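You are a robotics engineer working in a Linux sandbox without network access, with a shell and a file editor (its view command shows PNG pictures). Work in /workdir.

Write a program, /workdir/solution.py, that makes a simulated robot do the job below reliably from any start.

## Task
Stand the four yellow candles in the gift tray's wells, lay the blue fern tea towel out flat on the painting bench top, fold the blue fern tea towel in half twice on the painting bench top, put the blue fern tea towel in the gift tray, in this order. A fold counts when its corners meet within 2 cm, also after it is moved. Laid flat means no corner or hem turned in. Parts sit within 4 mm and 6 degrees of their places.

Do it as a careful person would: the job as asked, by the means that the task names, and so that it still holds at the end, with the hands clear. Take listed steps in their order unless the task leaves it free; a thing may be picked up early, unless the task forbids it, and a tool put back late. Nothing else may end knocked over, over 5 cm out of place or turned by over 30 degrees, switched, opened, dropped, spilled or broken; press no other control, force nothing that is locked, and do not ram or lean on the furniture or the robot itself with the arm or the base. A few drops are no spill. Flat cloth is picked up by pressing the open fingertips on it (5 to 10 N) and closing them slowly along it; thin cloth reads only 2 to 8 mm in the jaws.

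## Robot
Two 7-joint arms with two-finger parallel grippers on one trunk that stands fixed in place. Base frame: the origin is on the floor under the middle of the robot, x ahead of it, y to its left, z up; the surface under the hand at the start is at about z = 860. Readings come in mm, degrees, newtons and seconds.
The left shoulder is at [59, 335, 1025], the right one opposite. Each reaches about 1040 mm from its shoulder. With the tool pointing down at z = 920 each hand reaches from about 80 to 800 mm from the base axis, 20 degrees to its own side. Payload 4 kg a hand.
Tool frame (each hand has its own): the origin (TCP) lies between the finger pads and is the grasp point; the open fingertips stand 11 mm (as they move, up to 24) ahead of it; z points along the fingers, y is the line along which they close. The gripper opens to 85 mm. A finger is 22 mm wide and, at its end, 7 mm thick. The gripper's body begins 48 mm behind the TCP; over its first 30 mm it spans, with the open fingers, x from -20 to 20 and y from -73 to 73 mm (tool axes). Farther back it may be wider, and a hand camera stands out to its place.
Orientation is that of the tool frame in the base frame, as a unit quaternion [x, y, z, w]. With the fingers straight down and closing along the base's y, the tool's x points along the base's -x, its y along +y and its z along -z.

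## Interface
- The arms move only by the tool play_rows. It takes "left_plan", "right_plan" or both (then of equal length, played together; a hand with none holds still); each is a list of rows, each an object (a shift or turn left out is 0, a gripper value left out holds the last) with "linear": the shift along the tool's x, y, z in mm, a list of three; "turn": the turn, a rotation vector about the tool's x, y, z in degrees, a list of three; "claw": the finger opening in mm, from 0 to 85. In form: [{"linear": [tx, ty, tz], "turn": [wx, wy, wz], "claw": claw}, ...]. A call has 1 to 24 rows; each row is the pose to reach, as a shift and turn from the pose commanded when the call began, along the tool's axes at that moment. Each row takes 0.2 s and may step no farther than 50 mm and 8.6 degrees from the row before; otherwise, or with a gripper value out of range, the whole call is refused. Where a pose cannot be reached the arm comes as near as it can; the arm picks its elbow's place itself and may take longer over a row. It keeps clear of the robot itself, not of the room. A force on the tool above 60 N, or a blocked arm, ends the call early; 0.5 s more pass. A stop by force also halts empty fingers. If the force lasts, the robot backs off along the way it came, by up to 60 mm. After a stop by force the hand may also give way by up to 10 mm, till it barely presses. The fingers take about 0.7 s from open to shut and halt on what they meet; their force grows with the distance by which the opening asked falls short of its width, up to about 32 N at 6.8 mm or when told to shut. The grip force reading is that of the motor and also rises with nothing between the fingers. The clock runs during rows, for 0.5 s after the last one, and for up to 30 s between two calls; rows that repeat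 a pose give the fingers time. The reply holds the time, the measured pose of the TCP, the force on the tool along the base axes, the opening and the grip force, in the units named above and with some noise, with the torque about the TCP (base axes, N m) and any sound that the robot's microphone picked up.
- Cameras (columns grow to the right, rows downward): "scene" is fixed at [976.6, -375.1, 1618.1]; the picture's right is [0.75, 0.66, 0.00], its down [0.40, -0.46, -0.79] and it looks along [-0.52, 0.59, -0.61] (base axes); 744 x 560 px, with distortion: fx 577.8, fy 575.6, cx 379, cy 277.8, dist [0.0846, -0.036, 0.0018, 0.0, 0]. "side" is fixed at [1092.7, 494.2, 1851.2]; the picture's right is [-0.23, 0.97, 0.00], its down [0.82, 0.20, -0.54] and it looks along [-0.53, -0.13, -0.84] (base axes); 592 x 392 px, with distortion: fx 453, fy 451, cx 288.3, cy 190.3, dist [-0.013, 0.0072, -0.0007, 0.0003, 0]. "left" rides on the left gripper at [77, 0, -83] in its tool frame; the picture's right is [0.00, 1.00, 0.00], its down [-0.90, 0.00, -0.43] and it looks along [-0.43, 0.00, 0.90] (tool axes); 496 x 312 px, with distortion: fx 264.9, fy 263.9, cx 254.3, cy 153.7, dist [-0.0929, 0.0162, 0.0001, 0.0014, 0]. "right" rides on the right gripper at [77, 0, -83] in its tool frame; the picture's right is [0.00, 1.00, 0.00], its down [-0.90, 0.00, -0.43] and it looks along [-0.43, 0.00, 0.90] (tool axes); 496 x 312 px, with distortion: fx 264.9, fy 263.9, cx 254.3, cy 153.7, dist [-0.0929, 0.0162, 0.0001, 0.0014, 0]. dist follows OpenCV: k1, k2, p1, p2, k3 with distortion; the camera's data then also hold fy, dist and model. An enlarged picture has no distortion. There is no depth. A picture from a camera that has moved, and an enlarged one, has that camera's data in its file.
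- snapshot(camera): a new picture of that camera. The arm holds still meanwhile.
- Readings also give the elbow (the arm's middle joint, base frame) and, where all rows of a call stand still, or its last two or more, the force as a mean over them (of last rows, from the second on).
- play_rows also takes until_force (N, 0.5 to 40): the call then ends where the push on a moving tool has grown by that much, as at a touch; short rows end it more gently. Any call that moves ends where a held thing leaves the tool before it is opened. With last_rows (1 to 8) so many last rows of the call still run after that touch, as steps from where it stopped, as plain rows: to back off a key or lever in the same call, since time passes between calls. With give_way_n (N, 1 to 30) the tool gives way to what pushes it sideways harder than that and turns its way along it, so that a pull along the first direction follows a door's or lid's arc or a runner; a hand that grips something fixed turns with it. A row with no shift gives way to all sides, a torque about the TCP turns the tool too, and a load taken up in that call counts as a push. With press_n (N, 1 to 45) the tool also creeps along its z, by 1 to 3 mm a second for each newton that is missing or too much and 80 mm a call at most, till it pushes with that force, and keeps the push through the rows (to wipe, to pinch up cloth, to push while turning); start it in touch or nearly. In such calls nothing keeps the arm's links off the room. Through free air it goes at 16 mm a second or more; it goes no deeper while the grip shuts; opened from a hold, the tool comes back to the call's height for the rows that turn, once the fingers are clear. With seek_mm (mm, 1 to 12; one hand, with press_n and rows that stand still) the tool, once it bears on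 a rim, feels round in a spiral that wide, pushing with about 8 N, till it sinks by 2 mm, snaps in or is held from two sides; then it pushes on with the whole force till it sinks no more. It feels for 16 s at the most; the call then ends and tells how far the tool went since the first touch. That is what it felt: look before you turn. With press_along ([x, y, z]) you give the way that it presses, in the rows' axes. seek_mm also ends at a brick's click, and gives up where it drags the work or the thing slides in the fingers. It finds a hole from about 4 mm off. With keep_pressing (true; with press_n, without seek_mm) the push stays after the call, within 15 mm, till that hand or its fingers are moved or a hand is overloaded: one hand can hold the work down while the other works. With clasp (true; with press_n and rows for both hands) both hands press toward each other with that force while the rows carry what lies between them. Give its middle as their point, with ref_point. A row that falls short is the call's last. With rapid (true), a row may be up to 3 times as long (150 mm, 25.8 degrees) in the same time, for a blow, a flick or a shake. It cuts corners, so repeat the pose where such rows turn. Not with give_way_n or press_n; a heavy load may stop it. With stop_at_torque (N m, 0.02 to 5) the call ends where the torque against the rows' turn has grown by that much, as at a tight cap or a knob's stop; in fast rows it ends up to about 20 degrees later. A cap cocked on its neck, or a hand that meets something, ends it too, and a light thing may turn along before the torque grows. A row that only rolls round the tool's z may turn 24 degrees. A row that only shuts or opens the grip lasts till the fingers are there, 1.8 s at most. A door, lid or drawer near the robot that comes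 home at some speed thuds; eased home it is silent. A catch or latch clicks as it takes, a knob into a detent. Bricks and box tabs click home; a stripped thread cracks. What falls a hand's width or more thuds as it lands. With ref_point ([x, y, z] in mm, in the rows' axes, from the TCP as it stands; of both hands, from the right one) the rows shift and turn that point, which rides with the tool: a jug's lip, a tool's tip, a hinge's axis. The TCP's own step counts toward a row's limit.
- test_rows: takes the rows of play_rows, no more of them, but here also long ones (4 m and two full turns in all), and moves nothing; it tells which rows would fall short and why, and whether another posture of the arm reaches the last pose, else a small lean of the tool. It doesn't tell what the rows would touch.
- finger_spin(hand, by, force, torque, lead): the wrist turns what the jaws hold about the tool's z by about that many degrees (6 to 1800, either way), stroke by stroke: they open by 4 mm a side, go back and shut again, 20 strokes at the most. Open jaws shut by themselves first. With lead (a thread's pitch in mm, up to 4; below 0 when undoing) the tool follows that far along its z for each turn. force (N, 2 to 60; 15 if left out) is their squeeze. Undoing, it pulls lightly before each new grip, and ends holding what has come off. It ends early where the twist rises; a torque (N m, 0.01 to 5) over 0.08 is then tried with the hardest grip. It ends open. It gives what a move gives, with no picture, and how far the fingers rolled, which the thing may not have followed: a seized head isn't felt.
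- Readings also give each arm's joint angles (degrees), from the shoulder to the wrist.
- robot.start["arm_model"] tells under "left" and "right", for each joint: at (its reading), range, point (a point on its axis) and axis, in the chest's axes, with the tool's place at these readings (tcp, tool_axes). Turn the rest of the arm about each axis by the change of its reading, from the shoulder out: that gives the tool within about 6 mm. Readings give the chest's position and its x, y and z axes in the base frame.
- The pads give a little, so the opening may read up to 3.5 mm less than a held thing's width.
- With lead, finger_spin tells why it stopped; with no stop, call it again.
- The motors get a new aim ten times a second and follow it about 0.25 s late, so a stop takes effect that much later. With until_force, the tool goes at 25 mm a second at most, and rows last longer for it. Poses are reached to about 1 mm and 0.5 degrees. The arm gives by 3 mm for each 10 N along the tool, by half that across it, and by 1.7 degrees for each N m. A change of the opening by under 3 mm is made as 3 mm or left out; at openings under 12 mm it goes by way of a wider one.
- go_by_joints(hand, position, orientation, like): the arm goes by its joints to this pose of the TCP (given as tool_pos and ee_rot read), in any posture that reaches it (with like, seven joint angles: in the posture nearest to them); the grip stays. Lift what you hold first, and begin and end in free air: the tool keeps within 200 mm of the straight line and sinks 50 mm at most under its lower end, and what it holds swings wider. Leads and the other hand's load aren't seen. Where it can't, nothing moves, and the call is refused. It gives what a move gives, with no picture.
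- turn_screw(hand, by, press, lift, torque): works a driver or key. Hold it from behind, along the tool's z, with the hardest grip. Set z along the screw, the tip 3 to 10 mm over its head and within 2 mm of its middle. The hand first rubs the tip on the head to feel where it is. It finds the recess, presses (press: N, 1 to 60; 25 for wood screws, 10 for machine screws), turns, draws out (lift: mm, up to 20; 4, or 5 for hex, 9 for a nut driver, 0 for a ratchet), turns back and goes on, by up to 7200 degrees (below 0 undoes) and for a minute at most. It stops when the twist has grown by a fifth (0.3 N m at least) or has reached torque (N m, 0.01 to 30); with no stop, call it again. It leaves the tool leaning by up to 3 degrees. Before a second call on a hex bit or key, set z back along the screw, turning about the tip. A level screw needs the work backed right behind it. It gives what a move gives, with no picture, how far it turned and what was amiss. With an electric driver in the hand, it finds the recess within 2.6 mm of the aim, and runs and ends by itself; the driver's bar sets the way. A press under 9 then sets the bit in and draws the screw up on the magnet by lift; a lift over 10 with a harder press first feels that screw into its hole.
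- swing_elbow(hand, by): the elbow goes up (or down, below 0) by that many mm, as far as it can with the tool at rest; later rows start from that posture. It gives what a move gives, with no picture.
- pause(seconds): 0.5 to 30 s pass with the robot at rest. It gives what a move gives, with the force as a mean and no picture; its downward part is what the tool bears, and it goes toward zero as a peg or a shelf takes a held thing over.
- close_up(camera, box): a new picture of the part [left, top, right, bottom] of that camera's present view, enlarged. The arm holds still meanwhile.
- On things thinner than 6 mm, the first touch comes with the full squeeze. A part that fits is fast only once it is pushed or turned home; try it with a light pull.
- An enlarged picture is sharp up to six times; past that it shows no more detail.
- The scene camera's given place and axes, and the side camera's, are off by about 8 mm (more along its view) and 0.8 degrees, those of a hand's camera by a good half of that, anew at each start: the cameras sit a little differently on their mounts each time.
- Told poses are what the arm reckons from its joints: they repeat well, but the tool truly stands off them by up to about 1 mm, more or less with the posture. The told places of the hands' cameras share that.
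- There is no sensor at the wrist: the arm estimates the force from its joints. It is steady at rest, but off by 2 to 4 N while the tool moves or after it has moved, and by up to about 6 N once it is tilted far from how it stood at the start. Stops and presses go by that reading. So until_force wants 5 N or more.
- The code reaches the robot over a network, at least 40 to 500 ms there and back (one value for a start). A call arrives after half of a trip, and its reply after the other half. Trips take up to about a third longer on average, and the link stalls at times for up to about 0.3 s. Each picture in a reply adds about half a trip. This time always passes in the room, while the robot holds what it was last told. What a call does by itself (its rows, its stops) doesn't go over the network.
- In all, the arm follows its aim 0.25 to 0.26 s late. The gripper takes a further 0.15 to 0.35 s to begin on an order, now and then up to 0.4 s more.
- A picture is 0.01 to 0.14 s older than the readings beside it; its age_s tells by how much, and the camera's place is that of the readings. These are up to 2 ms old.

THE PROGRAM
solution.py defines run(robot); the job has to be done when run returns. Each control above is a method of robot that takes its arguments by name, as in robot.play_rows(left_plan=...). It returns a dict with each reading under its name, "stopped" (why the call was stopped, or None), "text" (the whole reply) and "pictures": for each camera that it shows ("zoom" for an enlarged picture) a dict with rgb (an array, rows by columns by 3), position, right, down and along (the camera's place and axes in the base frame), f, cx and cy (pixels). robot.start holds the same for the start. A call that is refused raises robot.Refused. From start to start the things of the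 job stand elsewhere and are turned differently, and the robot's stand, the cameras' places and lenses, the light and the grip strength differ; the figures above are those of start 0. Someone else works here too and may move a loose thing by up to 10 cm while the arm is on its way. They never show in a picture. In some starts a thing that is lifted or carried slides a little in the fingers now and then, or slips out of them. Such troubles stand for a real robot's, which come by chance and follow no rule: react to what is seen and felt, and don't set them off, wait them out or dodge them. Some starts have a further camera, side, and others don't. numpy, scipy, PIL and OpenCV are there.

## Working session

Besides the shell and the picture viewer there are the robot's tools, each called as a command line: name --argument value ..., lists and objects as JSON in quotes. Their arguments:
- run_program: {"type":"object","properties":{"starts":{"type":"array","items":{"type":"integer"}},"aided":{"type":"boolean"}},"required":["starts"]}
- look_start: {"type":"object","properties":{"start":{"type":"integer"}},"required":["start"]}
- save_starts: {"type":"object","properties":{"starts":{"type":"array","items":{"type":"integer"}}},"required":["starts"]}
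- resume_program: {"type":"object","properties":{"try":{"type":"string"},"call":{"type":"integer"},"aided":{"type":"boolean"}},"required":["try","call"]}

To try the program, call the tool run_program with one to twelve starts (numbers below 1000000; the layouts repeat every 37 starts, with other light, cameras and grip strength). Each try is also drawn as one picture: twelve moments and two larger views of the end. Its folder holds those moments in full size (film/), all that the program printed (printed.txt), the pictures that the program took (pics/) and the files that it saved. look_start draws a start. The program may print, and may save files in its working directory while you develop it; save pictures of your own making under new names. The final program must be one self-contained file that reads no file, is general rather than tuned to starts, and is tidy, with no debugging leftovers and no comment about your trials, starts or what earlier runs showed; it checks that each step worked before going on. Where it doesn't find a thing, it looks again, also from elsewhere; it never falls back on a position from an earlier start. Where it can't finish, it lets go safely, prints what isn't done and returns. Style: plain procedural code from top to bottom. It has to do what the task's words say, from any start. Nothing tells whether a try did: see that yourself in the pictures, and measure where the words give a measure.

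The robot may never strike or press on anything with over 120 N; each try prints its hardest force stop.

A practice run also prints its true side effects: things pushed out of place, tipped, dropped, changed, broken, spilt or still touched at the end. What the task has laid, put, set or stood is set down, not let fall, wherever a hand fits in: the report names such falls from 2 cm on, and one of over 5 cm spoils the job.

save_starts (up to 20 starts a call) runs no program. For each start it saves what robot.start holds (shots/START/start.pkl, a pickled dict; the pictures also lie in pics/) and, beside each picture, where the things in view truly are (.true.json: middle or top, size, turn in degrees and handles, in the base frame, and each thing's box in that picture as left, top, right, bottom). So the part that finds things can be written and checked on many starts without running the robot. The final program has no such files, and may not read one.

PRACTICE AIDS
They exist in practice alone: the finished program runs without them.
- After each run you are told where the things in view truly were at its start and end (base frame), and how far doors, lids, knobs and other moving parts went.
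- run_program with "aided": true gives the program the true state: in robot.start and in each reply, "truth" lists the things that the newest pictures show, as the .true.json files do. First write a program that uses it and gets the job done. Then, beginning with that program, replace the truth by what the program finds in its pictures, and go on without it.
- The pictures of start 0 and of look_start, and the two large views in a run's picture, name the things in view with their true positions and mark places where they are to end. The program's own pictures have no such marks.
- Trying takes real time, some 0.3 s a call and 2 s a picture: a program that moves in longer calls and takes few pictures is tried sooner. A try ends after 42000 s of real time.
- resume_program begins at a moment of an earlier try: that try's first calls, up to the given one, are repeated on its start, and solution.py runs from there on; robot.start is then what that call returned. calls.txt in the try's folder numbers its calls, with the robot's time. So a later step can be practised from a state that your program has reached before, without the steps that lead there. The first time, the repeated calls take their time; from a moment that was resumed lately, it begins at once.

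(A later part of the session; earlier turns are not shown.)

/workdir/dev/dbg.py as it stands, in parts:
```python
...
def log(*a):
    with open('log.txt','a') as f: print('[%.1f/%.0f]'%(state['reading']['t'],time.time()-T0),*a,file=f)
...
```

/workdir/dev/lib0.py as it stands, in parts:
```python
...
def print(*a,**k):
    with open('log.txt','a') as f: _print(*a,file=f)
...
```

run_program --starts '[289,0,3,4,11,15,24,26,27,31,1,30]' --aided true

```text
start 289: the program ran to its end; ended at 60 s after 26 calls; force stops 0; side effects: none; picture: runs/082_start289/film.png
truly, at the start (base frame, mm): beeswax votive middle [383.0, 259.0, 877.0], turned -1.0 degrees; beeswax votive middle [455.0, 323.0, 898.0], turned 15.0 degrees; beeswax votive middle [527.0, 345.0, 898.0], turned -90.0 degrees; beeswax votive middle [593.0, 358.0, 898.0], turned -130.0 degrees; blue fern tea towel middle [495.0, -189.0, 880.0], its own corners [[381.0, -266.0, 863.0], [534.0, -228.0, 861.0], [616.0, -169.0, 862.0], [405.0, -155.0, 861.0]], 27% lying open; painting bench top top [790.0, 400.0, 860.0], turned -90.0 degrees; gift tray top [495.0, 547.0, 872.0], turned -90.0 degrees; gift parts board middle [495.0, 480.0, 864.0], turned -90.0 degrees; gift tray middle [495.0, 520.0, 881.0], turned -90.0 degrees
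truly, at the end (base frame, mm): beeswax votive middle [383.0, 259.0, 877.0], turned -1.0 degrees; beeswax votive middle [455.0, 323.0, 898.0], turned 15.0 degrees; beeswax votive middle [527.0, 345.0, 898.0], turned -90.0 degrees; beeswax votive middle [593.0, 358.0, 898.0], turned -130.0 degrees; blue fern tea towel middle [495.0, -189.0, 880.0], its own corners [[381.0, -266.0, 863.0], [534.0, -228.0, 861.0], [616.0, -169.0, 862.0], [405.0, -155.0, 861.0]], 27% lying open; painting bench top top [790.0, 400.0, 860.0], turned -90.0 degrees; gift tray top [495.0, 547.0, 872.0], turned -90.0 degrees; gift tray middle [495.0, 520.0, 881.0], turned -90.0 degrees; gift parts board middle [495.0, 480.0, 864.0], turned -90.0 degrees

start 0: the program ran to its end; ended at 54 s after 30 calls; force stops 0; side effects: none; picture: runs/082_start0/film.png
truly, at the start (base frame, mm): beeswax votive middle [327.0, 510.0, 878.0], turned 180.0 degrees; beeswax votive middle [416.0, 607.0, 898.0], turned -109.0 degrees; beeswax votive middle [465.0, 499.0, 877.0], turned -6.0 degrees; beeswax votive middle [542.0, 595.0, 898.0], turned -90.0 degrees; blue fern tea towel middle [425.0, 0.0, 880.0], its own corners [[314.0, -100.0, 863.0], [456.0, -58.0, 861.0], [541.0, 36.0, 868.0], [397.0, 70.0, 861.0]], 30% lying open; painting bench top top [740.0, 650.0, 860.0], turned -90.0 degrees; gift tray top [445.0, 797.0, 872.0], turned -90.0 degrees; wooden palette middle [680.0, -30.0, 862.0], turned -86.0 degrees; glass muller middle [730.0, 150.0, 910.0], turned 90.0 degrees; wet green brush middle [730.0, -221.0, 865.0], turned -89.0 degrees
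truly, at the end (base frame, mm): beeswax votive middle [327.0, 510.0, 878.0], turned 180.0 degrees; beeswax votive middle [416.0, 607.0, 898.0], turned -109.0 degrees; beeswax votive middle [465.0, 499.0, 877.0], turned -6.0 degrees; beeswax votive middle [542.0, 595.0, 898.0], turned -90.0 degrees; blue fern tea towel middle [425.0, 0.0, 880.0], its own corners [[314.0, -100.0, 863.0], [456.0, -58.0, 861.0], [541.0, 36.0, 868.0], [397.0, 70.0, 861.0]], 30% lying open; painting bench top top [740.0, 650.0, 860.0], turned -90.0 degrees; gift tray top [445.0, 797.0, 872.0], turned -90.0 degrees; gift tray middle [445.0, 770.0, 881.0], turned -90.0 degrees; gift parts board middle [445.0, 730.0, 864.0], turned -90.0 degrees

start 3: the program ran to its end; ended at 53 s after 32 calls; force stops 0; side effects: none; picture: runs/082_start3/film.png
truly, at the start (base frame, mm): beeswax votive middle [424.0, -195.0, 877.0], turned 179.0 degrees; beeswax votive middle [484.0, -117.0, 898.0], turned 124.0 degrees; beeswax votive middle [577.0, -105.0, 898.0], turned -90.0 degrees; beeswax votive middle [720.0, -121.0, 877.0], turned 87.0 degrees; blue fern tea towel middle [535.0, -701.0, 879.0], its own corners [[470.0, -791.0, 865.0], [549.0, -733.0, 861.0], [615.0, -731.0, 862.0], [501.0, -623.0, 861.0]], 26% lying open; painting bench top top [840.0, -50.0, 860.0], turned -90.0 degrees; gift tray top [545.0, 97.0, 872.0], turned -90.0 degrees; yellow t-shirt middle [742.0, 470.0, 892.0], its own corners (two of the hem, then the upper outer ends) [[686.0, 432.0, 861.0], [726.0, 453.0, 861.0], [822.0, 422.0, 865.0], [703.0, 561.0, 861.0]], the middle of its top edge [818.0, 517.0, 869.0], 23% lying open
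truly, at the end (base frame, mm): beeswax votive middle [424.0, -195.0, 877.0], turned 179.0 degrees; beeswax votive middle [484.0, -117.0, 898.0], turned 124.0 degrees; beeswax votive middle [577.0, -105.0, 898.0], turned -90.0 degrees; beeswax votive middle [720.0, -121.0, 877.0], turned 87.0 degrees; blue fern tea towel middle [535.0, -701.0, 879.0], its own corners [[470.0, -791.0, 865.0], [549.0, -733.0, 861.0], [615.0, -731.0, 862.0], [501.0, -623.0, 861.0]], 26% lying open; painting bench top top [840.0, -50.0, 860.0], turned -90.0 degrees; gift tray top [545.0, 97.0, 872.0], turned -90.0 degrees; wooden palette middle [780.0, -730.0, 862.0], turned -86.0 degrees

start 4: the program ran to its end; ended at 57 s after 26 calls; force stops 0; side effects: none; picture: runs/082_start4/film.png
truly, at the start (base frame, mm): beeswax votive middle [410.0, 633.0, 898.0], turned -95.0 degrees; beeswax votive middle [462.0, 645.0, 898.0], turned -90.0 degrees; beeswax votive middle [527.0, 645.0, 898.0], turned -90.0 degrees; beeswax votive middle [586.0, 552.0, 878.0], turned -179.0 degrees; blue fern tea towel middle [498.0, 73.0, 876.0], its own corners [[380.0, -13.0, 863.0], [539.0, 14.0, 861.0], [640.0, 82.0, 861.0], [456.0, 198.0, 861.0]], 36% lying open; painting bench top top [790.0, 700.0, 860.0], turned -90.0 degrees; gift tray top [495.0, 847.0, 872.0], turned -90.0 degrees; gift parts board middle [495.0, 780.0, 864.0], turned -90.0 degrees; wooden palette middle [730.0, 20.0, 862.0], turned -86.0 degrees; gift tray middle [495.0, 820.0, 881.0], turned -90.0 degrees
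truly, at the end (base frame, mm): beeswax votive middle [410.0, 633.0, 898.0], turned -95.0 degrees; beeswax votive middle [462.0, 645.0, 898.0], turned -90.0 degrees; beeswax votive middle [527.0, 645.0, 898.0], turned -90.0 degrees; beeswax votive middle [586.0, 552.0, 878.0], turned -179.0 degrees; blue fern tea towel middle [498.0, 73.0, 876.0], its own corners [[380.0, -13.0, 863.0], [539.0, 14.0, 861.0], [640.0, 82.0, 861.0], [456.0, 198.0, 861.0]], 36% lying open; painting bench top top [790.0, 700.0, 860.0], turned -90.0 degrees; gift tray top [495.0, 847.0, 872.0], turned -90.0 degrees; gift tray middle [495.0, 820.0, 881.0], turned -90.0 degrees; gift parts board middle [495.0, 780.0, 864.0], turned -90.0 degrees

start 11: the program ran to its end; ended at 67 s after 26 calls; force stops 0; side effects: none; picture: runs/082_start11/film.png
truly, at the start (base frame, mm): beeswax votive middle [372.0, 247.0, 898.0], turned -161.0 degrees; beeswax votive middle [471.0, 216.0, 898.0], turned 8.0 degrees; beeswax votive middle [527.0, 245.0, 898.0], turned -90.0 degrees; beeswax votive middle [604.0, 261.0, 898.0], turned -19.0 degrees; blue fern tea towel middle [477.0, -299.0, 876.0], its own corners [[419.0, -406.0, 866.0], [500.0, -359.0, 861.0], [611.0, -290.0, 881.0], [441.0, -179.0, 861.0]], 34% lying open; painting bench top top [790.0, 300.0, 860.0], turned -90.0 degrees; gift tray top [495.0, 447.0, 872.0], turned -90.0 degrees; gift tray middle [495.0, 420.0, 881.0], turned -90.0 degrees
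truly, at the end (base frame, mm): beeswax votive middle [372.0, 247.0, 898.0], turned -161.0 degrees; beeswax votive middle [471.0, 216.0, 898.0], turned 8.0 degrees; beeswax votive middle [527.0, 245.0, 898.0], turned -90.0 degrees; beeswax votive middle [604.0, 261.0, 898.0], turned -19.0 degrees; blue fern tea towel middle [477.0, -299.0, 876.0], its own corners [[419.0, -406.0, 866.0], [500.0, -359.0, 861.0], [611.0, -290.0, 881.0], [441.0, -179.0, 861.0]], 34% lying open; painting bench top top [790.0, 300.0, 860.0], turned -90.0 degrees; gift tray top [495.0, 447.0, 872.0], turned -90.0 degrees; glass muller middle [780.0, -200.0, 910.0], turned 90.0 degrees
truly, parts that move: painting bench top far right drawer slides from 0 (shut) to 601 (open) mm: 0 at the start, 0 to 0 on the way, 0 at the end

start 15: the program ran to its end; ended at 60 s after 25 calls; force stops 0; side effects: none; picture: runs/082_start15/film.png
truly, at the start (base frame, mm): beeswax votive middle [383.0, 360.0, 877.0], turned 2.0 degrees; beeswax votive middle [473.0, 433.0, 898.0], turned -136.0 degrees; beeswax votive middle [527.0, 445.0, 898.0], turned -90.0 degrees; beeswax votive middle [596.0, 421.0, 898.0], turned 151.0 degrees; blue fern tea towel middle [487.0, -89.0, 883.0], its own corners [[417.0, -192.0, 863.0], [541.0, -139.0, 861.0], [614.0, -91.0, 861.0], [465.0, -22.0, 896.0]], 23% lying open; painting bench top top [790.0, 500.0, 860.0], turned -90.0 degrees; gift tray top [495.0, 647.0, 872.0], turned -90.0 degrees; gift parts board middle [495.0, 580.0, 864.0], turned -90.0 degrees; gift tray middle [495.0, 620.0, 881.0], turned -90.0 degrees
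truly, at the end (base frame, mm): beeswax votive middle [383.0, 360.0, 877.0], turned 2.0 degrees; beeswax votive middle [473.0, 433.0, 898.0], turned -136.0 degrees; beeswax votive middle [527.0, 445.0, 898.0], turned -90.0 degrees; beeswax votive middle [596.0, 421.0, 898.0], turned 151.0 degrees; blue fern tea towel middle [487.0, -89.0, 883.0], its own corners [[417.0, -192.0, 863.0], [541.0, -139.0, 861.0], [614.0, -91.0, 861.0], [465.0, -22.0, 896.0]], 23% lying open; painting bench top top [790.0, 500.0, 860.0], turned -90.0 degrees; gift tray top [495.0, 647.0, 872.0], turned -90.0 degrees; gift tray middle [495.0, 620.0, 881.0], turned -90.0 degrees; gift parts board middle [495.0, 580.0, 864.0], turned -90.0 degrees

start 24: the program ran to its end; ended at 62 s after 25 calls; force stops 0; side effects: none; picture: runs/082_start24/film.png
truly, at the start (base frame, mm): beeswax votive middle [448.0, 195.0, 898.0], turned -90.0 degrees; beeswax votive middle [513.0, 195.0, 898.0], turned -90.0 degrees; beeswax votive middle [573.0, 186.0, 898.0], turned 26.0 degrees; beeswax votive middle [642.0, 195.0, 898.0], turned -90.0 degrees; blue fern tea towel middle [544.0, -331.0, 876.0], its own corners [[481.0, -452.0, 866.0], [566.0, -389.0, 861.0], [671.0, -320.0, 867.0], [471.0, -259.0, 867.0]], 31% lying open; painting bench top top [840.0, 250.0, 860.0], turned -90.0 degrees; gift tray top [545.0, 397.0, 872.0], turned -90.0 degrees
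truly, at the end (base frame, mm): beeswax votive middle [448.0, 195.0, 898.0], turned -90.0 degrees; beeswax votive middle [513.0, 195.0, 898.0], turned -90.0 degrees; beeswax votive middle [573.0, 186.0, 898.0], turned 26.0 degrees; beeswax votive middle [642.0, 195.0, 898.0], turned -90.0 degrees; blue fern tea towel middle [544.0, -331.0, 876.0], its own corners [[481.0, -452.0, 866.0], [566.0, -389.0, 861.0], [671.0, -320.0, 867.0], [471.0, -259.0, 867.0]], 31% lying open; painting bench top top [840.0, 250.0, 860.0], turned -90.0 degrees; gift tray top [545.0, 397.0, 872.0], turned -90.0 degrees

start 26: the program ran to its end; ended at 62 s after 31 calls; force stops 0; side effects: none; picture: runs/082_start26/film.png
truly, at the start (base frame, mm): beeswax votive middle [348.0, 595.0, 898.0], turned -90.0 degrees; beeswax votive middle [413.0, 595.0, 898.0], turned -90.0 degrees; beeswax votive middle [484.0, 579.0, 898.0], turned -146.0 degrees; beeswax votive middle [549.0, 509.0, 877.0], turned -1.0 degrees; blue fern tea towel middle [438.0, 52.0, 883.0], its own corners [[333.0, -46.0, 865.0], [484.0, 9.0, 861.0], [558.0, 103.0, 862.0], [365.0, 72.0, 861.0]], 26% lying open; painting bench top top [740.0, 650.0, 860.0], turned -90.0 degrees; gift tray top [445.0, 797.0, 872.0], turned -90.0 degrees; wooden palette middle [680.0, -30.0, 862.0], turned -86.0 degrees; glass muller middle [730.0, 150.0, 910.0], turned 90.0 degrees
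truly, at the end (base frame, mm): beeswax votive middle [348.0, 595.0, 898.0], turned -90.0 degrees; beeswax votive middle [413.0, 595.0, 898.0], turned -90.0 degrees; beeswax votive middle [484.0, 579.0, 898.0], turned -146.0 degrees; beeswax votive middle [549.0, 509.0, 877.0], turned -1.0 degrees; blue fern tea towel middle [438.0, 52.0, 883.0], its own corners [[333.0, -46.0, 865.0], [484.0, 9.0, 861.0], [558.0, 103.0, 862.0], [365.0, 72.0, 861.0]], 26% lying open; painting bench top top [740.0, 650.0, 860.0], turned -90.0 degrees; gift tray top [445.0, 797.0, 872.0], turned -90.0 degrees; gift tray middle [445.0, 770.0, 881.0], turned -90.0 degrees; gift parts board middle [445.0, 730.0, 864.0], turned -90.0 degrees
truly, parts that move: painting bench top far right drawer slides from 0 (shut) to 601 (open) mm: 0 at the start, 0 to 0 on the way, 0 at the end

start 27: the program ran to its end; ended at 54 s after 25 calls; force stops 0; side effects: none; picture: runs/082_start27/film.png
truly, at the start (base frame, mm): beeswax votive middle [490.0, 69.0, 898.0], turned -142.0 degrees; beeswax votive middle [553.0, 73.0, 898.0], turned -45.0 degrees; beeswax votive middle [622.0, 75.0, 898.0], turned 96.0 degrees; beeswax votive middle [692.0, 95.0, 898.0], turned -90.0 degrees; blue fern tea towel middle [593.0, -397.0, 879.0], its own corners [[509.0, -492.0, 880.0], [625.0, -468.0, 861.0], [745.0, -396.0, 861.0], [578.0, -311.0, 871.0]], 27% lying open; painting bench top top [890.0, 150.0, 860.0], turned -90.0 degrees; gift tray top [595.0, 297.0, 872.0], turned -90.0 degrees
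truly, at the end (base frame, mm): beeswax votive middle [490.0, 69.0, 898.0], turned -142.0 degrees; beeswax votive middle [553.0, 73.0, 898.0], turned -45.0 degrees; beeswax votive middle [622.0, 75.0, 898.0], turned 96.0 degrees; beeswax votive middle [692.0, 95.0, 898.0], turned -90.0 degrees; blue fern tea towel middle [593.0, -397.0, 879.0], its own corners [[509.0, -492.0, 880.0], [625.0, -468.0, 861.0], [745.0, -396.0, 861.0], [578.0, -311.0, 871.0]], 27% lying open; painting bench top top [890.0, 150.0, 860.0], turned -90.0 degrees; gift tray top [595.0, 297.0, 872.0], turned -90.0 degrees; glass muller middle [880.0, -350.0, 910.0], turned 90.0 degrees

start 31: the program ran to its end; ended at 66 s after 31 calls; force stops 0; side effects: none; picture: runs/082_start31/film.png
truly, at the start (base frame, mm): beeswax votive middle [347.0, 595.0, 898.0], turned -90.0 degrees; beeswax votive middle [419.0, 561.0, 898.0], turned -78.0 degrees; beeswax votive middle [477.0, 595.0, 898.0], turned -90.0 degrees; beeswax votive middle [620.0, 603.0, 877.0], turned -89.0 degrees; blue fern tea towel middle [435.0, 48.0, 881.0], its own corners [[327.0, -41.0, 861.0], [464.0, 10.0, 861.0], [540.0, 64.0, 934.0], [337.0, 95.0, 861.0]], 27% lying open; painting bench top top [740.0, 650.0, 860.0], turned -90.0 degrees; gift tray top [445.0, 797.0, 872.0], turned -90.0 degrees; gift parts board middle [445.0, 730.0, 864.0], turned -90.0 degrees; gift tray middle [445.0, 770.0, 881.0], turned -90.0 degrees; wooden palette middle [680.0, -30.0, 862.0], turned -86.0 degrees; glass muller middle [730.0, 150.0, 910.0], turned 90.0 degrees
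truly, at the end (base frame, mm): beeswax votive middle [347.0, 595.0, 898.0], turned -90.0 degrees; beeswax votive middle [419.0, 561.0, 898.0], turned -78.0 degrees; beeswax votive middle [477.0, 595.0, 898.0], turned -90.0 degrees; beeswax votive middle [620.0, 603.0, 877.0], turned -89.0 degrees; blue fern tea towel middle [435.0, 48.0, 881.0], its own corners [[327.0, -41.0, 861.0], [464.0, 10.0, 861.0], [540.0, 64.0, 934.0], [337.0, 95.0, 861.0]], 27% lying open; painting bench top top [740.0, 650.0, 860.0], turned -90.0 degrees; gift tray top [445.0, 797.0, 872.0], turned -90.0 degrees; gift tray middle [445.0, 770.0, 881.0], turned -90.0 degrees; gift parts board middle [445.0, 730.0, 864.0], turned -90.0 degrees
truly, parts that move: painting bench top far right drawer slides from 0 (shut) to 601 (open) mm: 0 at the start, 0 to 0 on the way, 0 at the end

start 1: the program ran to its end; ended at 63 s after 28 calls; force stops 0; side effects: none; picture: runs/082_start1/film.png
truly, at the start (base frame, mm): beeswax votive middle [398.0, -155.0, 898.0], turned -90.0 degrees; beeswax votive middle [461.0, -189.0, 898.0], turned 91.0 degrees; beeswax votive middle [528.0, -155.0, 898.0], turned -90.0 degrees; beeswax votive middle [598.0, -247.0, 877.0], turned 6.0 degrees; blue fern tea towel middle [489.0, -724.0, 879.0], its own corners [[371.0, -814.0, 862.0], [522.0, -774.0, 861.0], [620.0, -722.0, 861.0], [423.0, -663.0, 863.0]], 32% lying open; painting bench top top [790.0, -100.0, 860.0], turned -90.0 degrees; gift tray top [495.0, 47.0, 872.0], turned -90.0 degrees; gift tray middle [495.0, 20.0, 881.0], turned -90.0 degrees; gift parts board middle [495.0, -20.0, 864.0], turned -90.0 degrees
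truly, at the end (base frame, mm): beeswax votive middle [398.0, -155.0, 898.0], turned -90.0 degrees; beeswax votive middle [461.0, -189.0, 898.0], turned 91.0 degrees; beeswax votive middle [528.0, -155.0, 898.0], turned -90.0 degrees; beeswax votive middle [598.0, -247.0, 877.0], turned 6.0 degrees; blue fern tea towel middle [489.0, -724.0, 879.0], its own corners [[371.0, -814.0, 862.0], [522.0, -774.0, 861.0], [620.0, -722.0, 861.0], [423.0, -663.0, 863.0]], 32% lying open; painting bench top top [790.0, -100.0, 860.0], turned -90.0 degrees; gift tray top [495.0, 47.0, 872.0], turned -90.0 degrees; wooden palette middle [730.0, -780.0, 862.0], turned -86.0 degrees; glass muller middle [780.0, -600.0, 910.0], turned 90.0 degrees

start 30: the program ran to its end; ended at 59 s after 26 calls; force stops 0; side effects: none; picture: runs/082_start30/film.png
truly, at the start (base frame, mm): beeswax votive middle [383.0, 259.0, 877.0], turned -1.0 degrees; beeswax votive middle [455.0, 323.0, 898.0], turned 15.0 degrees; beeswax votive middle [527.0, 345.0, 898.0], turned -90.0 degrees; beeswax votive middle [593.0, 358.0, 898.0], turned -130.0 degrees; blue fern tea towel middle [495.0, -189.0, 880.0], its own corners [[381.0, -266.0, 863.0], [534.0, -228.0, 861.0], [616.0, -169.0, 862.0], [405.0, -155.0, 861.0]], 27% lying open; painting bench top top [790.0, 400.0, 860.0], turned -90.0 degrees; gift tray top [495.0, 547.0, 872.0], turned -90.0 degrees; gift tray middle [495.0, 520.0, 881.0], turned -90.0 degrees; gift parts board middle [495.0, 480.0, 864.0], turned -90.0 degrees; wide priming brush middle [761.0, 600.0, 866.0], turned -92.0 degrees
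truly, at the end (base frame, mm): beeswax votive middle [383.0, 259.0, 877.0], turned -1.0 degrees; beeswax votive middle [455.0, 323.0, 898.0], turned 15.0 degrees; beeswax votive middle [527.0, 345.0, 898.0], turned -90.0 degrees; beeswax votive middle [593.0, 358.0, 898.0], turned -130.0 degrees; blue fern tea towel middle [495.0, -189.0, 880.0], its own corners [[381.0, -266.0, 863.0], [534.0, -228.0, 861.0], [616.0, -169.0, 862.0], [405.0, -155.0, 861.0]], 27% lying open; painting bench top top [790.0, 400.0, 860.0], turned -90.0 degrees; gift tray top [495.0, 547.0, 872.0], turned -90.0 degrees; gift tray middle [495.0, 520.0, 881.0], turned -90.0 degrees; gift parts board middle [495.0, 480.0, 864.0], turned -90.0 degrees
```

```bash
cd /workdir; for d in runs/082_*; do echo $d; cut -c1-230 $d/log.txt; done; ls runs | cut -d_ -f1 | uniq -c | tail -22; ls runs/073_start223 runs/074_start280; ls runs/073_start223/pics | wc -l; ls runs/068_start*/ | head
```

```text
runs/082_start0
[53.4/121] OK 4 left 300.84 [460.8, 48.0] [-39.0, 19.6, 23.2, 54.2, -7.8, 107.0, 18.9] [69.7, 18.8, 19.4, 54.7, 8.7, 106.5, -128.7]
runs/082_start1
[62.1/148] OK 4 right 350.55 [510.6, -437.4] [-27.9, 22.0, 45.2, 54.4, -16.5, 108.8, 25.3] [-18.7, 28.4, 32.1, 41.6, -5.3, 99.7, -35.5]
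runs/082_start11
[12.2/22] untwist left [-48.9, 24.1, -69.8, 48.0, 27.9, 103.4, -4.7] [-10.2, 13.8, 8.4, 50.0, -7.2, 99.7, 15.6]
[17.8/33] untwist right [20.0, 18.2, 61.6, 50.7, -27.5, 104.2, 28.2] [-8.1, 14.1, 10.9, 49.3, -8.0, 100.5, 16.2]
[66.5/141] OK 4 left 349.11 [509.1, -36.9] [-42.1, 20.0, 18.1, 53.4, -6.4, 107.5, 17.5] [30.4, 20.3, 13.2, 52.2, 12.9, 109.8, -93.8]
runs/082_start15
[13.5/25] untwist left [124.3, -25.4, 99.6, 50.3, 32.3, 105.1, -6.6] [-7.4, 14.4, 12.3, 48.8, -8.0, 101.3, 15.9]
[59.3/121] OK 4 left 350.23 [510.2, 0.0] [-38.9, 20.2, 23.8, 53.5, -8.3, 108.0, 19.1] [68.7, 28.0, 51.1, 46.7, -6.6, 109.0, -104.5]
runs/082_start24
[11.8/23] untwist left [-48.2, 24.3, -69.2, 47.1, 27.8, 104.2, -4.6] [-12.6, 14.5, 4.6, 48.5, -5.9, 101.1, 14.5]
[61.6/125] OK 4 left 400.10 [560.1, -85.6] [-59.3, 20.8, -13.1, 52.0, 5.1, 107.8, 8.7] [40.8, 23.2, 40.5, 51.2, 1.9, 105.3, -82.5]
runs/082_start26
[12.2/22] untwist right [22.2, 19.4, 66.9, 50.2, -29.7, 105.4, 29.2] [-8.7, 14.2, 9.7, 48.6, -7.1, 101.0, 15.5]
[61.9/135] OK 4 left 298.34 [458.3, 49.9] [-40.1, 20.0, 21.7, 53.6, -7.5, 107.7, 18.5] [60.6, 23.6, 2.5, 47.0, 14.3, 106.8, -134.2]
runs/082_start27
[10.3/18] untwist left [-49.2, 26.2, -75.9, 47.5, 32.5, 105.1, -7.5] [-9.9, 14.1, 8.8, 49.4, -7.8, 100.4, 15.4]
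[53.2/119] OK 4 left 449.34 [609.3, -190.2] [-44.7, 19.5, 13.2, 53.3, -4.3, 107.4, 16.2] [31.4, 31.3, 56.7, 43.3, -12.3, 106.0, -65.9]
runs/082_start289
[14.0/27] untwist left [-162.7, -23.4, -107.0, 47.6, -37.8, 108.8, 34.5] [-11.6, 14.3, 6.3, 49.1, -6.9, 100.7, 15.3]
[18.7/36] untwist right [24.5, 21.7, 75.7, 50.3, -35.2, 107.4, 32.3] [-8.9, 14.2, 10.0, 48.9, -8.0, 100.8, 15.5]
[60.2/123] OK 4 left 350.15 [510.2, 0.0] [-40.5, 19.9, 21.2, 53.5, -7.4, 107.7, 18.5] [48.0, 17.7, 16.6, 56.5, 12.3, 106.8, -108.5]
runs/082_start3
[52.6/123] OK 4 right 396.28 [556.3, -389.6] [-83.4, 33.2, -75.0, 51.2, 35.4, 114.7, -12.7] [-13.8, 34.1, 41.1, 32.7, -12.9, 104.9, -38.1]
runs/082_start30
[10.5/18] untwist left [-46.6, 22.0, -61.2, 47.6, 22.1, 102.6, -1.6] [-9.8, 14.2, 9.7, 49.0, -8.4, 101.0, 16.0]
[16.0/29] untwist right [24.9, 22.1, 77.5, 50.8, -36.4, 107.7, 33.2] [-9.2, 14.2, 10.0, 49.1, -8.0, 100.8, 16.0]
[58.8/125] OK 4 left 348.14 [508.1, 0.0] [-39.4, 19.9, 22.8, 53.5, -7.9, 108.0, 18.3] [46.4, 17.1, 15.0, 57.3, 13.4, 106.6, -108.2]
runs/082_start31
[11.2/22] untwist left [-46.4, 22.2, -62.3, 47.6, 23.2, 102.8, -2.4] [-9.9, 14.2, 9.3, 49.0, -8.2, 100.8, 15.8]
[65.6/155] OK 4 left 299.32 [459.3, 50.8] [-38.7, 19.9, 24.2, 54.1, -8.3, 107.4, 19.2] [72.2, 22.0, 22.6, 50.8, 6.2, 105.0, -129.4]
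runs/082_start4
[11.0/28] untwist left [-47.6, 23.3, -66.9, 47.5, 26.3, 103.6, -4.0] [-9.6, 14.1, 9.1, 49.0, -7.5, 100.9, 15.5]
[15.6/38] untwist right [23.6, 20.7, 72.3, 50.2, -33.1, 106.6, 31.1] [-8.5, 14.3, 10.4, 48.5, -7.8, 101.1, 15.7]
[57.0/127] OK 4 left 347.87 [507.9, 99.8] [-43.8, 19.8, 15.6, 53.3, -5.5, 107.6, 17.0] [58.1, 25.2, 3.5, 46.8, 15.2, 102.0, -130.9]
      1 061
      1 062
      1 063
      1 064
      1 065
      1 066
      1 067
     12 068
      1 069
      1 070
      1 071
      1 072
     12 073
     12 074
      1 075
      1 076
      1 077
      1 078
      1 079
      1 080
      1 081
     12 082
runs/073_start223:
calls.txt
film
film.png
log.txt
pics
printed.txt
solution.py

runs/074_start280:
calls.txt
film
film.png
pics
printed.txt
solution.py
208
runs/068_start150/:
calls.txt
film.png
log.txt
printed.txt
solution.py

runs/068_start154/:
calls.txt
film.png
```

```bash
cd /workdir; cat > dev/z1.py <<'EOF'
import glob,re,ast,numpy as np
for f in sorted(glob.glob('runs/068_*/log.txt')):
    L=open(f).read().split('\n'); i=0
    for i,l in enumerate(L):
        if 'DO fold_lengthwise' in l:
            out=[f[9:17]]; seenstrip=False; 
            for m in L[i+1:i+60]:
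                if 'DO fold_lengthwise' in m or 'DO unfold' in m or 'DO drag' in m or m.endswith('DO lay') or 'DO slide' in m and seenstrip>1: break
                if 'shut' in m: out.append('g'+'/'.join(re.findall(r'gap ([\d.]+)',m)))
                if 'draw_taut' in m: out.append('w%.0f'%float(m.split()[-1]))
                if ' corners ' in m:
                    q=np.array(ast.literal_eval(re.search(r'corners (\[\[.*?\]\])',m).group(1)),float)
                    if not seenstrip:
                        P=[(q[0],q[1]),(q[3],q[2])]
                        if np.linalg.norm(q[0]-q[1])>np.linalg.norm(q[0]-q[3]): P=[(q[0],q[3]),(q[1],q[2])]
                        P.sort(key=lambda p:-p[0][1])
                        s=[]
                        for a,b in P:
                            if a[2]<b[2]: a,b=b,a
                            s.append('%+3.0f,%+3.0f,%d'%(a[0]-b[0],a[1]-b[1],a[2]-b[2]))
                        out.append('L '+s[0]+' R '+s[1])
                    seenstrip+=1
                if 'strip_flaw' in m: out.append('flaw '+m.split()[-1])
                if 'corner_gap' in m: out.append('gate '+m.split()[-1])
                if 'spread' in m: out.append('true '+m.split()[-1])
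                if 'PRINT' in m: out.append(m.split(':')[-1][:20])
            print(*out)
EOF
python3 dev/z1.py
```

```text
start150 g2.8/2.4 w334 L  +2, -1,12 R  -4, +1,7 flaw 0.64 flaw 0.43 g4.4 true 22 gate 12.84
start154 g2.8/3.2 w334 L  +0, -1,7 R  -5, +2,14 flaw 0.63 g5.6 true 16 gate 19.42
start154 g2.4/2.8 w332 L  -2, +3,7 R +10, +4,5 flaw 0.87 g2.4  the pleat does not  flaw 0.94 g7.2 true 15 gate 13.65
start156 g11.2/2.5 w339 L  -4, -1,10 R  -1, +0,9 flaw 0.41 g5.6 true 20 gate 14.38
start159 g3.9/2.3 w335 L  -7, -3,16 R  -1, -4,8 flaw 0.54 g5.3 true 16 gate 12.38
start161 g4.0/3.1 w329 L  +2,-10,10 R  +2, +3,12 flaw 1.31
start161 g2.5/2.5 w333 L  -1, +1,7 R  +2, -2,10 flaw 0.67 g2.8  the pleat does not  flaw 1.64
start161 g2.5/2.5 w340 L  -5, -4,2 R  +1, +0,2 flaw 0.32 g3.7  the pleat does not  flaw 1.10 g5.3 true 37 gate 26.48
start161 g2.5/2.5 w334 L  -2,-14,4 R  -2, -7,1 flaw 0.28 g2.5  the pleat does not  flaw 1.75
start161 g3.1/1.9 w333 L  -8, +9,2 R  +1, -3,1 flaw 0.96 g5.9 true 14 gate 16.16
start163 g1.9/2.3 w329 L  -3, +1,2 R -12, +7,6 flaw 0.32 g3.0  the pleat does not  flaw 2.67
start163 g1.5/2.7 w332 L  +2, +3,3 R  +0, +4,5 flaw 0.48 g4.6 true 25 gate 17.20
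start163 g2.3/2.3 w338 L  -2, +1,15 R +20, +6,5 flaw 0.73 g3.4  the pleat does not  flaw 1.10 g4.2 true 40 gate 30.25
start165 g2.4/2.4 w329 L  -4, +2,10 R  -1, -3,3 flaw 0.38 g7.7 true 18 gate 16.73
start165 g2.1/2.4 w332 L -10, -6,10 R  +3, -2,12 flaw 0.67 g5.2 true 26 gate 29.25
start165 g2.4/3.1 w327 L  +0, +0,3 R +11,-10,3 flaw 0.86 g9.1 true 30 gate 11.15
start167 g2.4/2.4 w330 L  -2, -2,5 R  -1, +1,2 flaw 0.41 g5.6 true 5 gate 12.24
start170 g2.3/2.3 w333 L  -3, -4,4 R  +1, -1,5 flaw 0.74 g4.8 true 13 gate 16.13
start175 g2.4/2.4 w331 L  +2, -2,7 R  -6, -1,12 flaw 0.73 g4.8 true 7 gate 11.68
start179 g2.4/2.4 w334 L  +1, +4,8 R  -3, +3,16 flaw 0.46 g6.5 true 24 gate 20.80
start179 g2.7/2.4 w339 L  -3, +0,1 R  -8, +1,4 flaw 0.61 g5.7 true 12 gate 11.74
start182 g2.4/2.4 w333 L  -4, +0,5 R  -3, -4,13 flaw 0.45 g8.8 true 132 gate 82.15
start182 g1.7/2.0 w344 L  +7, -1,0 R +13, -1,8 flaw 0.73 g5.1 true 16 gate 13.47
```

```bash
cd /workdir; sed -n 230,240p runs/074_start279/calls.txt | cut -c1-250; for r in 060 061 062 063 064 065 066 067 077 078 079 080; do echo "== $r"; grep -hE "EXP|shut|over|lifted|RESULT|top " runs/${r}_*/log.txt | cut -c1-170; done
```

```text
230 467.6 s play_rows
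231 472.0 s play_rows
232 472.2 s snapshot
233 472.5 s close_up
234 475.2 s play_rows
235 478.6 s play_rows
236 478.8 s snapshot
237 481.2 s play_rows
238 487.5 s play_rows
239 489.6 s play_rows
240 491.7 s play_rows
== 060
[398.7/761] EXP pin2(robot)
[403.0/766] corners [[541, -617, 868], [536, -614, 861], [522, -248, 861], [522, -245, 865]] open 0.5 top 876.0
[412.1/783] RES shut r z1.8 F10 gap 2.4 gf 35
[414.8/799] RES [[541, -598, 869], [536, -596, 861], [495, -266, 949], [505, -270, 983]] top 983.0 spread 349
== 061
[398.7/5] EXP pin2(robot,cant=1.5)
[402.9/10] corners [[541, -617, 868], [536, -614, 861], [522, -248, 861], [522, -245, 865]] open 0.5 top 876.0
[412.7/33] RES shut r z2.0 F9 gap 2.9 gf 35
[414.6/47] RES [[541, -588, 869], [537, -586, 861], [509, -287, 963], [491, -287, 997]] top 997.0 spread 332
== 062
[398.7/6] EXP pin2(robot,cant=4.5)
[403.0/12] corners [[541, -617, 868], [536, -614, 861], [522, -248, 861], [522, -245, 865]] open 0.5 top 876.0
[412.2/27] RES shut r z2.1 F10 gap 1.6 gf 35
[414.3/38] RES [[541, -612, 868], [536, -610, 861], [523, -242, 861], [517, -287, 978]] top 978.0 spread 371
== 063
[398.7/6] EXP pin2(robot,again=(0.,3.))
[402.2/10] corners [[541, -617, 868], [536, -614, 861], [522, -248, 861], [522, -245, 865]] open 0.5 top 876.0
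[410.6/31] RES shut r z1.8 F11 gap 2.4 gf 35
[418.4/65] RES shut r z1.6 F9 gap 2.9 gf 35
[420.5/79] RES [[547, -561, 870], [536, -568, 861], [507, -256, 947], [490, -249, 966]] top 985.0 spread 339
== 064
[398.7/7] EXP pin2(robot,cant=0.)
[403.0/16] corners [[541, -617, 868], [536, -614, 861], [522, -248, 861], [522, -245, 865]] open 0.5 top 876.0
[411.6/40] RES shut r z2.0 F8 gap 2.9 gf 35
[414.4/65] RES [[541, -588, 869], [537, -586, 861], [510, -291, 962], [490, -289, 996]] top 996.0 spread 330
== 065
[398.7/8] EXP pin2(robot,cant=2.,inset=22.,claw=60.)
[403.0/14] corners [[541, -617, 868], [536, -614, 861], [522, -248, 861], [522, -245, 865]] open 0.5 top 876.0
[415.6/52] RES shut r z1.9 F8 gap 4.0 gf 11
[418.4/69] RES [[539, -589, 869], [534, -587, 861], [520, -278, 948], [509, -282, 995]] top 995.0 spread 334
== 066
[398.7/6] EXP pin2(robot,cant=2.,press=6.)
[403.0/12] corners [[541, -617, 868], [536, -614, 861], [522, -248, 861], [522, -245, 865]] open 0.5 top 876.0
[412.4/31] RES shut r z2.0 F7 gap 2.4 gf 35
[415.1/51] RES [[541, -598, 869], [537, -596, 861], [499, -261, 953], [507, -269, 982]] top 982.0 spread 350
== 067
[398.7/6] EXP pin2(robot,cant=2.,aside=16.)
[403.0/12] corners [[541, -617, 868], [536, -614, 861], [522, -248, 861], [522, -245, 865]] open 0.5 top 876.0
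[412.0/31] RES shut r z1.9 F10 gap 2.9 gf 35
[414.1/48] RES [[543, -591, 869], [539, -590, 861], [515, -284, 960], [505, -274, 962]] top 982.0 spread 333
== 077
[472.5/1528] EXP f2(robot,279,62.,21.,2.0,43.,64.)
[472.5/1531] strip [[580, -189, 862], [579, -175, 864], [576, 189, 864], [580, 187, 864]] top 876.0 spread 378
[490.7/1589] shut l z1.6 F10 gap 7.3 gf 9
[490.7/1593] pinched [[576, -165, 862], [574, -152, 864], [556, 202, 869], [563, 199, 862]] top 890.0 spread 368
[497.8/1667] over l z10.3 F1 gap 2.8 gf 42
[497.8/1671] held [[576, -165, 861], [575, -152, 863], [569, -106, 895], [570, -98, 882]] top 898.0 spread 70
[504.3/1729] wiped [[575, -166, 861], [574, -153, 862], [577, -171, 881], [583, -155, 883]] top 887.0 spread 26
[519.6/1771] RESULT gate 24.2 size [195.3, 136.3]
[519.6/1775] RESULT [[575, -166, 861], [578, -159, 862], [581, -173, 870], [586, -162, 871]] top 882.0 spread 16
== 078
[472.5/6] EXP pn(robot,279,(50.,14.,2.4,9.5,[0.]),(50.,14.,2.4,9.5,[0.]))
[472.5/9] strip [[580, -189, 862], [579, -175, 864], [576, 189, 864], [580, 187, 864]] top 876.0 spread 378
[490.6/76] shut l z1.5 F9 gap 6.6 gf 22
[490.6/84] pinched [[578, -174, 863], [576, -161, 864], [555, 194, 883], [563, 195, 879]] top 886.0 spread 370
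[493.0/100] lifted l z39.9 F0 gap 4.9 gf 43
[496.2/127] strip [[575, -164, 863], [574, -151, 864], [574, 204, 863], [575, 212, 861]] top 880.0 spread 376
[512.6/180] shut r z1.5 F9 gap 6.3 gf 25
[512.6/190] pinched [[562, -176, 863], [565, -167, 877], [576, 190, 863], [578, 197, 861]] top 884.0 spread 373
[515.2/213] lifted r z36.9 F0 gap 5.9 gf 24
== 079
[472.5/5] EXP pn(robot,279,(50.,14.,0.5,9.5,[0.]),(62.,21.,2.0,9.5,[0.]))
[472.5/8] strip [[580, -189, 862], [579, -175, 864], [576, 189, 864], [580, 187, 864]] top 876.0 spread 378
[487.2/55] shut l z1.8 F9 gap 5.9 gf 28
[487.2/61] pinched [[579, -174, 862], [577, -161, 864], [556, 194, 881], [562, 195, 878]] top 885.0 spread 370
[489.1/73] lifted l z39.9 F0 gap 5.9 gf 28
[492.5/103] strip [[579, -174, 862], [577, -161, 864], [573, 203, 862], [578, 202, 861]] top 876.0 spread 377
[509.3/147] shut r z1.5 F10 gap 14.3 gf 38
[509.3/154] pinched [[568, -186, 861], [565, -174, 863], [573, 183, 863], [578, 182, 861]] top 880.0 spread 369
[512.0/173] lifted r z38.4 F-0 gap 14.3 gf 36
== 080
[472.5/9] EXP pn(robot,279,(62.,21.,2.0,9.5,[0.]),(50.,14.,2.4,9.5,[40.,30.,20.,0.]))
[472.5/14] strip [[580, -189, 862], [579, -175, 864], [576, 189, 864], [580, 187, 864]] top 876.0 spread 378
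[490.1/75] shut l z1.6 F10 gap 6.3 gf 10
[490.1/86] pinched [[575, -165, 863], [574, -152, 864], [556, 202, 867], [564, 199, 862]] top 889.0 spread 368
[493.2/105] lifted l z40.1 F-0 gap 2.8 gf 42
[496.6/135] strip [[575, -165, 862], [574, -152, 864], [561, 206, 861], [571, 205, 861]] top 890.0 spread 371
[512.9/167] shut r z1.6 F10 gap 5.9 gf 28
[512.9/175] pinched [[562, -178, 861], [565, -170, 874], [573, 195, 862], [575, 193, 861]] top 882.0 spread 373
[514.8/181] lifted r z38.4 F-0 gap 5.9 gf 27
```

```bash
cd /workdir; for f in runs/073_*/log.txt; do echo $f; awk '/DO fold_across/{p=1} p&&/shut/{printf "  %s %s gap %s gf %s", $1,$3,$6,$8; p=2} p==2&&/corner_gap/{printf "  gate %s\n",$NF; p=0} p==2&&/PRINT/{printf "  %s\n",$0; p=0}' $f | cut -c1-150; done
```

```text
runs/073_start222/log.txt
  [415.3/1080] l gap 5.9 gf 22  gate 14.04
runs/073_start223/log.txt
  [458.0/1390] r gap 5.2 gf 33  gate 28.12
  [908.6/2967] r gap 3.5 gf 33  [908.6/2967] PRINT Beginning the second fold again: the pleat does not hold both layers
  [923.1/3006] r gap 4.3 gf 33  gate 16.10
runs/073_start225/log.txt
  [678.1/1859] r gap 4.8 gf 42  gate 21.48
  [1002.8/3110] r gap 8.0 gf 27  gate 13.02
runs/073_start226/log.txt
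  [615.7/1810] l gap 4.8 gf 42  gate 12.23
runs/073_start227/log.txt
  [1360.9/4938] r gap 3.1 gf 42  [1360.9/4938] PRINT Beginning the second fold again: the pleat does not hold both layers
  [1376.0/4989] r gap 4.3 gf 42  gate 13.31
runs/073_start229/log.txt
  [431.8/1208] r gap 4.7 gf 42  gate 11.55
  [1222.5/3972] r gap 4.7 gf 42  gate 9.71
runs/073_start231/log.txt
  [415.7/1208] r gap 4.9 gf 28  gate 42.89
  [628.0/1940] r gap 6.8 gf 20  gate 9.64
runs/073_start232/log.txt
  [317.6/933] r gap 8.0 gf 21  gate 10.75
runs/073_start234/log.txt
  [333.6/956] r gap 4.9 gf 42  gate 12.48
runs/073_start236/log.txt
  [317.0/862] l gap 4.8 gf 13  gate 13.48
runs/073_start248/log.txt
  [394.7/1068] l gap 9.5 gf 42  gate 11.75
runs/073_start255/log.txt
  [488.4/1304] l gap 4.8 gf 29  gate 25.82
  [894.5/2855] l gap 5.2 gf 43  gate 39.64
  [2125.9/8228] l gap 4.5 gf 43  gate 11.49
```

```bash
cd /workdir; diff <(sed -n '1,/^import time/p' runs/073_start223/solution.py) dev/final074.py | cut -c1-190 | head -230
```

```text
0a1,4
> """Stand four candles in the gift tray's wells; spread the tea towel, fold it twice and put it in the tray.
> 
> All is found with the hand cameras. Lengths are in mm and angles in degrees, in the base frame.
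> """
33c37
< PATIENCE = 4200.0       # seconds, after which the towel is given up
---
> PATIENCE = 4200.0       # seconds, after which the towel is not spread anew
80a85
>     """The heading of the point from this hand's shoulder."""
102,103c107,108
<     rise = np.arcsin(wrist[2] / span) - bend
<     forearm = at(unit(wrist[:2]) * np.cos(rise), np.sin(rise))
---
>     slope = np.arcsin(wrist[2] / span) - bend
>     forearm = at(unit(wrist[:2]) * np.cos(slope), np.sin(slope))
116a122
>     """Note a reply's readings as the newest."""
143a150
>     """The row of a plan that takes the hand from where it is to this pose."""
197a205
>     """The tool's frames from one pose to another, in so many steps."""
205a214
>     """Whether each step fits in one row of a plan."""
213,219c222,224
< def roll(robot, yaws):
<     """Roll the hands about their own axes to these headings; quicker than a general turn."""
<     turns = {hand: pose_of(hand)[1] - near_yaw(hand, pose_of(hand)[0], yaw) for hand, yaw in yaws.items()}
<     roll_by(robot, turns)
< 
< 
< def roll_by(robot, turns):
---
> def unwind_wrists(robot):
>     """Bring both wrist rolls to the middle of their range."""
>     turns = {hand: -reading(hand, "joint angles")[6] * SIDE[hand] for hand in HANDS}
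226,230d230
< def unwind_wrists(robot):
<     """Bring both wrist rolls to the middle of their range."""
<     roll_by(robot, {hand: -reading(hand, "joint angles")[6] * SIDE[hand] for hand in HANDS})
< 
< 
304a305
>     """The points at this height that are seen at these pixels."""
454,455c455,456
<     red, green, blue = tones(view)
<     return ((green - blue > 0.33) & (red - green < 0.2) & (red > -1.1)).astype(np.float32)
---
>     red, green, cool = tones(view)
>     return ((green - cool > 0.33) & (red - green < 0.2) & (red > -1.1)).astype(np.float32)
459,460c460,461
<     red, _, blue = tones(view)
<     return (blue - red > 0.95).astype(np.float32)
---
>     red, _, cool = tones(view)
>     return (cool - red > 0.95).astype(np.float32)
677c678,679
<         view = look_at(robot, hand, middle + shift * across + 15.0 * row, max(distance, 480.0 * laden), heading(row), None if laden else 85.0)
---
>         target = middle + shift * across + 15.0 * row
>         view = look_at(robot, hand, target, max(distance, 480.0 * laden), heading(row), None if laden else 85.0)
685a688
>     """Rough places of the candles in view that are not in a well, the nearest to the wells first."""
839a843
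>     """The largest connected part of a mask."""
847,848c851,852
<     red, _, blue = tones(view)
<     cool, light = sample(view, blue - red, points), sample(view, red + 3.0, points) - 3.0
---
>     red, _, cool = tones(view)
>     cool, light = sample(view, cool - red, points), sample(view, red + 3.0, points) - 3.0
1067,1068c1071,1074
<     pleats = [((1.0, 0.0), (22.0, 14.0), (0.0, 1.0), 6.0 * ("tip" in corner)), ((1.0, 1.0), (23.0, 23.0), (0.3, 0.3), 5.0 * ("tip" not in corner)),
<               ((0.0, 1.0), (14.0, 22.0), (1.0, 0.0), 7.0), ((-1.0, 1.0), (14.0, 14.0), (0.7, 0.7), 9.0)]
---
>     pleats = [((1.0, 0.0), (22.0, 14.0), (0.0, 1.0), 6.0 * ("tip" in corner)),
>               ((1.0, 1.0), (23.0, 23.0), (0.3, 0.3), 5.0 * ("tip" not in corner)),
>               ((0.0, 1.0), (14.0, 22.0), (1.0, 0.0), 7.0),
>               ((-1.0, 1.0), (14.0, 14.0), (0.7, 0.7), 9.0)]
1082a1089
>     """Those of the hands that have cloth between their fingers."""
1265c1272
<     def both(*places):
---
>     def both(width, *places):
1267c1274
<                        for ahead, width, height in places] for hand, (hold, turn) in holds.items()}
---
>                        for ahead, height in places] for hand, (hold, turn) in holds.items()}
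1271c1278
<     move(robot, {hand: [to(at(points[hand], BENCH + 60.0)), *path] for hand, path in both((100.0, width, 270.0)).items()})
---
>     move(robot, {hand: [to(at(points[hand], BENCH + 60.0)), *path] for hand, path in both(width, (100.0, 270.0)).items()})
1273c1280
<     move(robot, both((-40.0, width, 280.0), (-40.0, width, 110.0), (30.0, width, 60.0), (190.0, width, 35.0), (260.0, width, 6.0)), speed=200.0)
---
>     move(robot, both(width, (-40.0, 280.0), (-40.0, 110.0), (30.0, 60.0), (190.0, 35.0), (260.0, 6.0)), speed=200.0)
1313,1314c1320,1322
<     keep(robot.play_rows(**{hand + "_plan": [{}] * 5 + [{"linear": [share * shift for shift in row["linear"]]} for share in (0.25, 0.5, 0.75, 1.0)]
<                             for hand, row in rows.items()}, press_n=5.0))
---
>     pulls = {hand: [{"linear": [share * shift for shift in row["linear"]]} for share in (0.25, 0.5, 0.75, 1.0)]
>              for hand, row in rows.items()}
>     keep(robot.play_rows(**{hand + "_plan": [{}] * 5 + pulls[hand] for hand in HANDS}, press_n=5.0))
1327c1335,1336
<     rows = [row_to(hand, pose_of(hand)[0] - at(wider / 2 * inward, 0.0), tool_frame(hand)[1], 12.0 + wider) for wider in (11.0, 22.0, 33.0, 44.0)]
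---
>     rows = [row_to(hand, pose_of(hand)[0] - at(wider / 2 * inward, 0.0), tool_frame(hand)[1], 12.0 + wider)
>             for wider in (11.0, 22.0, 33.0, 44.0)]
1335c1344,1345
<     if towel["open"] < 0.82 or not 20.0 < TOWEL_LENGTH - size[0] < 56.0 or abs(axes[0][0]) > 0.25 or min(end["span"] for end in ends.values()) < 235.0:
---
>     spread = towel["open"] >= 0.82 and abs(axes[0][0]) <= 0.25 and min(end["span"] for end in ends.values()) >= 235.0
>     if not spread or not 20.0 < TOWEL_LENGTH - size[0] < 56.0:
1399c1409
<                     strokes, allowed, near = strokes + 1, allowed + 1.5, towel["middle"]
---
>                     strokes, allowed, near = strokes + 1, min(allowed + 1.5, 20.0), towel["middle"]
1471c1481,1482
<         return {hand: (hem.mean(0) + SIDE[hand] * half * way + offset * along(heading(way) - 90.0), heading(SIDE[hand] * way)) for hand in HANDS}
---
>         middle = hem.mean(0) + offset * along(heading(way) - 90.0)
>         return {hand: (middle + SIDE[hand] * half * way, heading(SIDE[hand] * way)) for hand in HANDS}
1504c1515,1516
<     end = lay_down(robot, over_arc({hand: start}, {hand: (end, heading(way) - side)}, way, BENCH + 16.0, 120.0, ARC), way, BENCH + 5.0)[hand][0]
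---
>     arc = over_arc({hand: start}, {hand: (end, heading(way) - side)}, way, BENCH + 16.0, 120.0, ARC)
>     end = lay_down(robot, arc, way, BENCH + 5.0)[hand][0]
1533c1545,1546
<     move(robot, {hand: [to(at(point + 0.6 * (stop - point), level), yaw + turn, 0.0), to(at(stop, level))]}, speed=70.0, within=30.0, press_n=5.0)
---
>     path = [to(at(point + 0.6 * (stop - point), level), yaw + turn, 0.0), to(at(stop, level))]
>     move(robot, {hand: path}, speed=70.0, within=30.0, press_n=5.0)
1592,1593c1605,1607
<     move(robot, {hand: [to(at(goal + ahead * row, BENCH + height), yaw, 0.0) for ahead, height in ((165.0, 185.0), (110.0, 140.0))]
<                  + [to(at(end + ahead * row, TRAY_FLOOR + height), yaw, lean * row) for ahead, height in ((90.0, 70.0), (30.0, 32.0), (0.0, 14.0))]}, speed=100.0)
---
>     over_rim = [to(at(goal + ahead * row, BENCH + height), yaw, 0.0) for ahead, height in ((165.0, 185.0), (110.0, 140.0))]
>     down = [to(at(end + ahead * row, TRAY_FLOOR + height), yaw, lean * row) for ahead, height in ((90.0, 70.0), (30.0, 32.0), (0.0, 14.0))]
>     move(robot, {hand: over_rim + down}, speed=100.0)
1595c1609,1610
<     attempt(move, robot, {hand: [to(at(end - 32.0 * row, TRAY_FLOOR + 45.0)), to(at(end - 32.0 * row, BENCH + 120.0), yaw, 0.0)]}, speed=100.0)
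---
>     clear = end - 32.0 * row
>     attempt(move, robot, {hand: [to(at(clear, TRAY_FLOOR + 45.0)), to(at(clear, BENCH + 120.0), yaw, 0.0)]}, speed=100.0)
1636c1651,1652
<             slide(robot, state["towel hand"], towel, point, second["out"], point + (175.0 - from_wells(first["place"])) * second["out"], 0.0)
---
>             stop = point + (175.0 - from_wells(first["place"])) * second["out"]
>             slide(robot, state["towel hand"], towel, point, second["out"], stop, 0.0)
1638a1655,1656
>             if holding():
>                 allowed = 0.0       # the pleat has shifted the layers, and a fold would hide that
1648c1666
<     while state["reading"]["t"] < PATIENCE:
---
>     while state["reading"]["t"] < PATIENCE + 300.0:
1676,1678c1694,1696
<                 nudges += 1
<                 slide(robot, hand, towel, point, way, stop + [INSET, 0.0], wrap(180.0 - heading(way)))
<                 near, way, stage = stop + [60.0, 0.0], along(180.0), "at the edge"
---
>                 turn, nudges = wrap(180.0 - heading(way)), nudges + 1
>                 slide(robot, hand, towel, point, way, stop + [INSET, 0.0], turn)
>                 near, way, stage = stop + [60.0, 0.0], along(180.0 - turn / 4), "at the edge"       # it may lag in the turn
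1706c1724
<     except (GiveUp, Setback) as trouble:
---
>     except (GiveUp, Setback, robot.Refused) as trouble:
1711,1712d1728
< 
< import time
```

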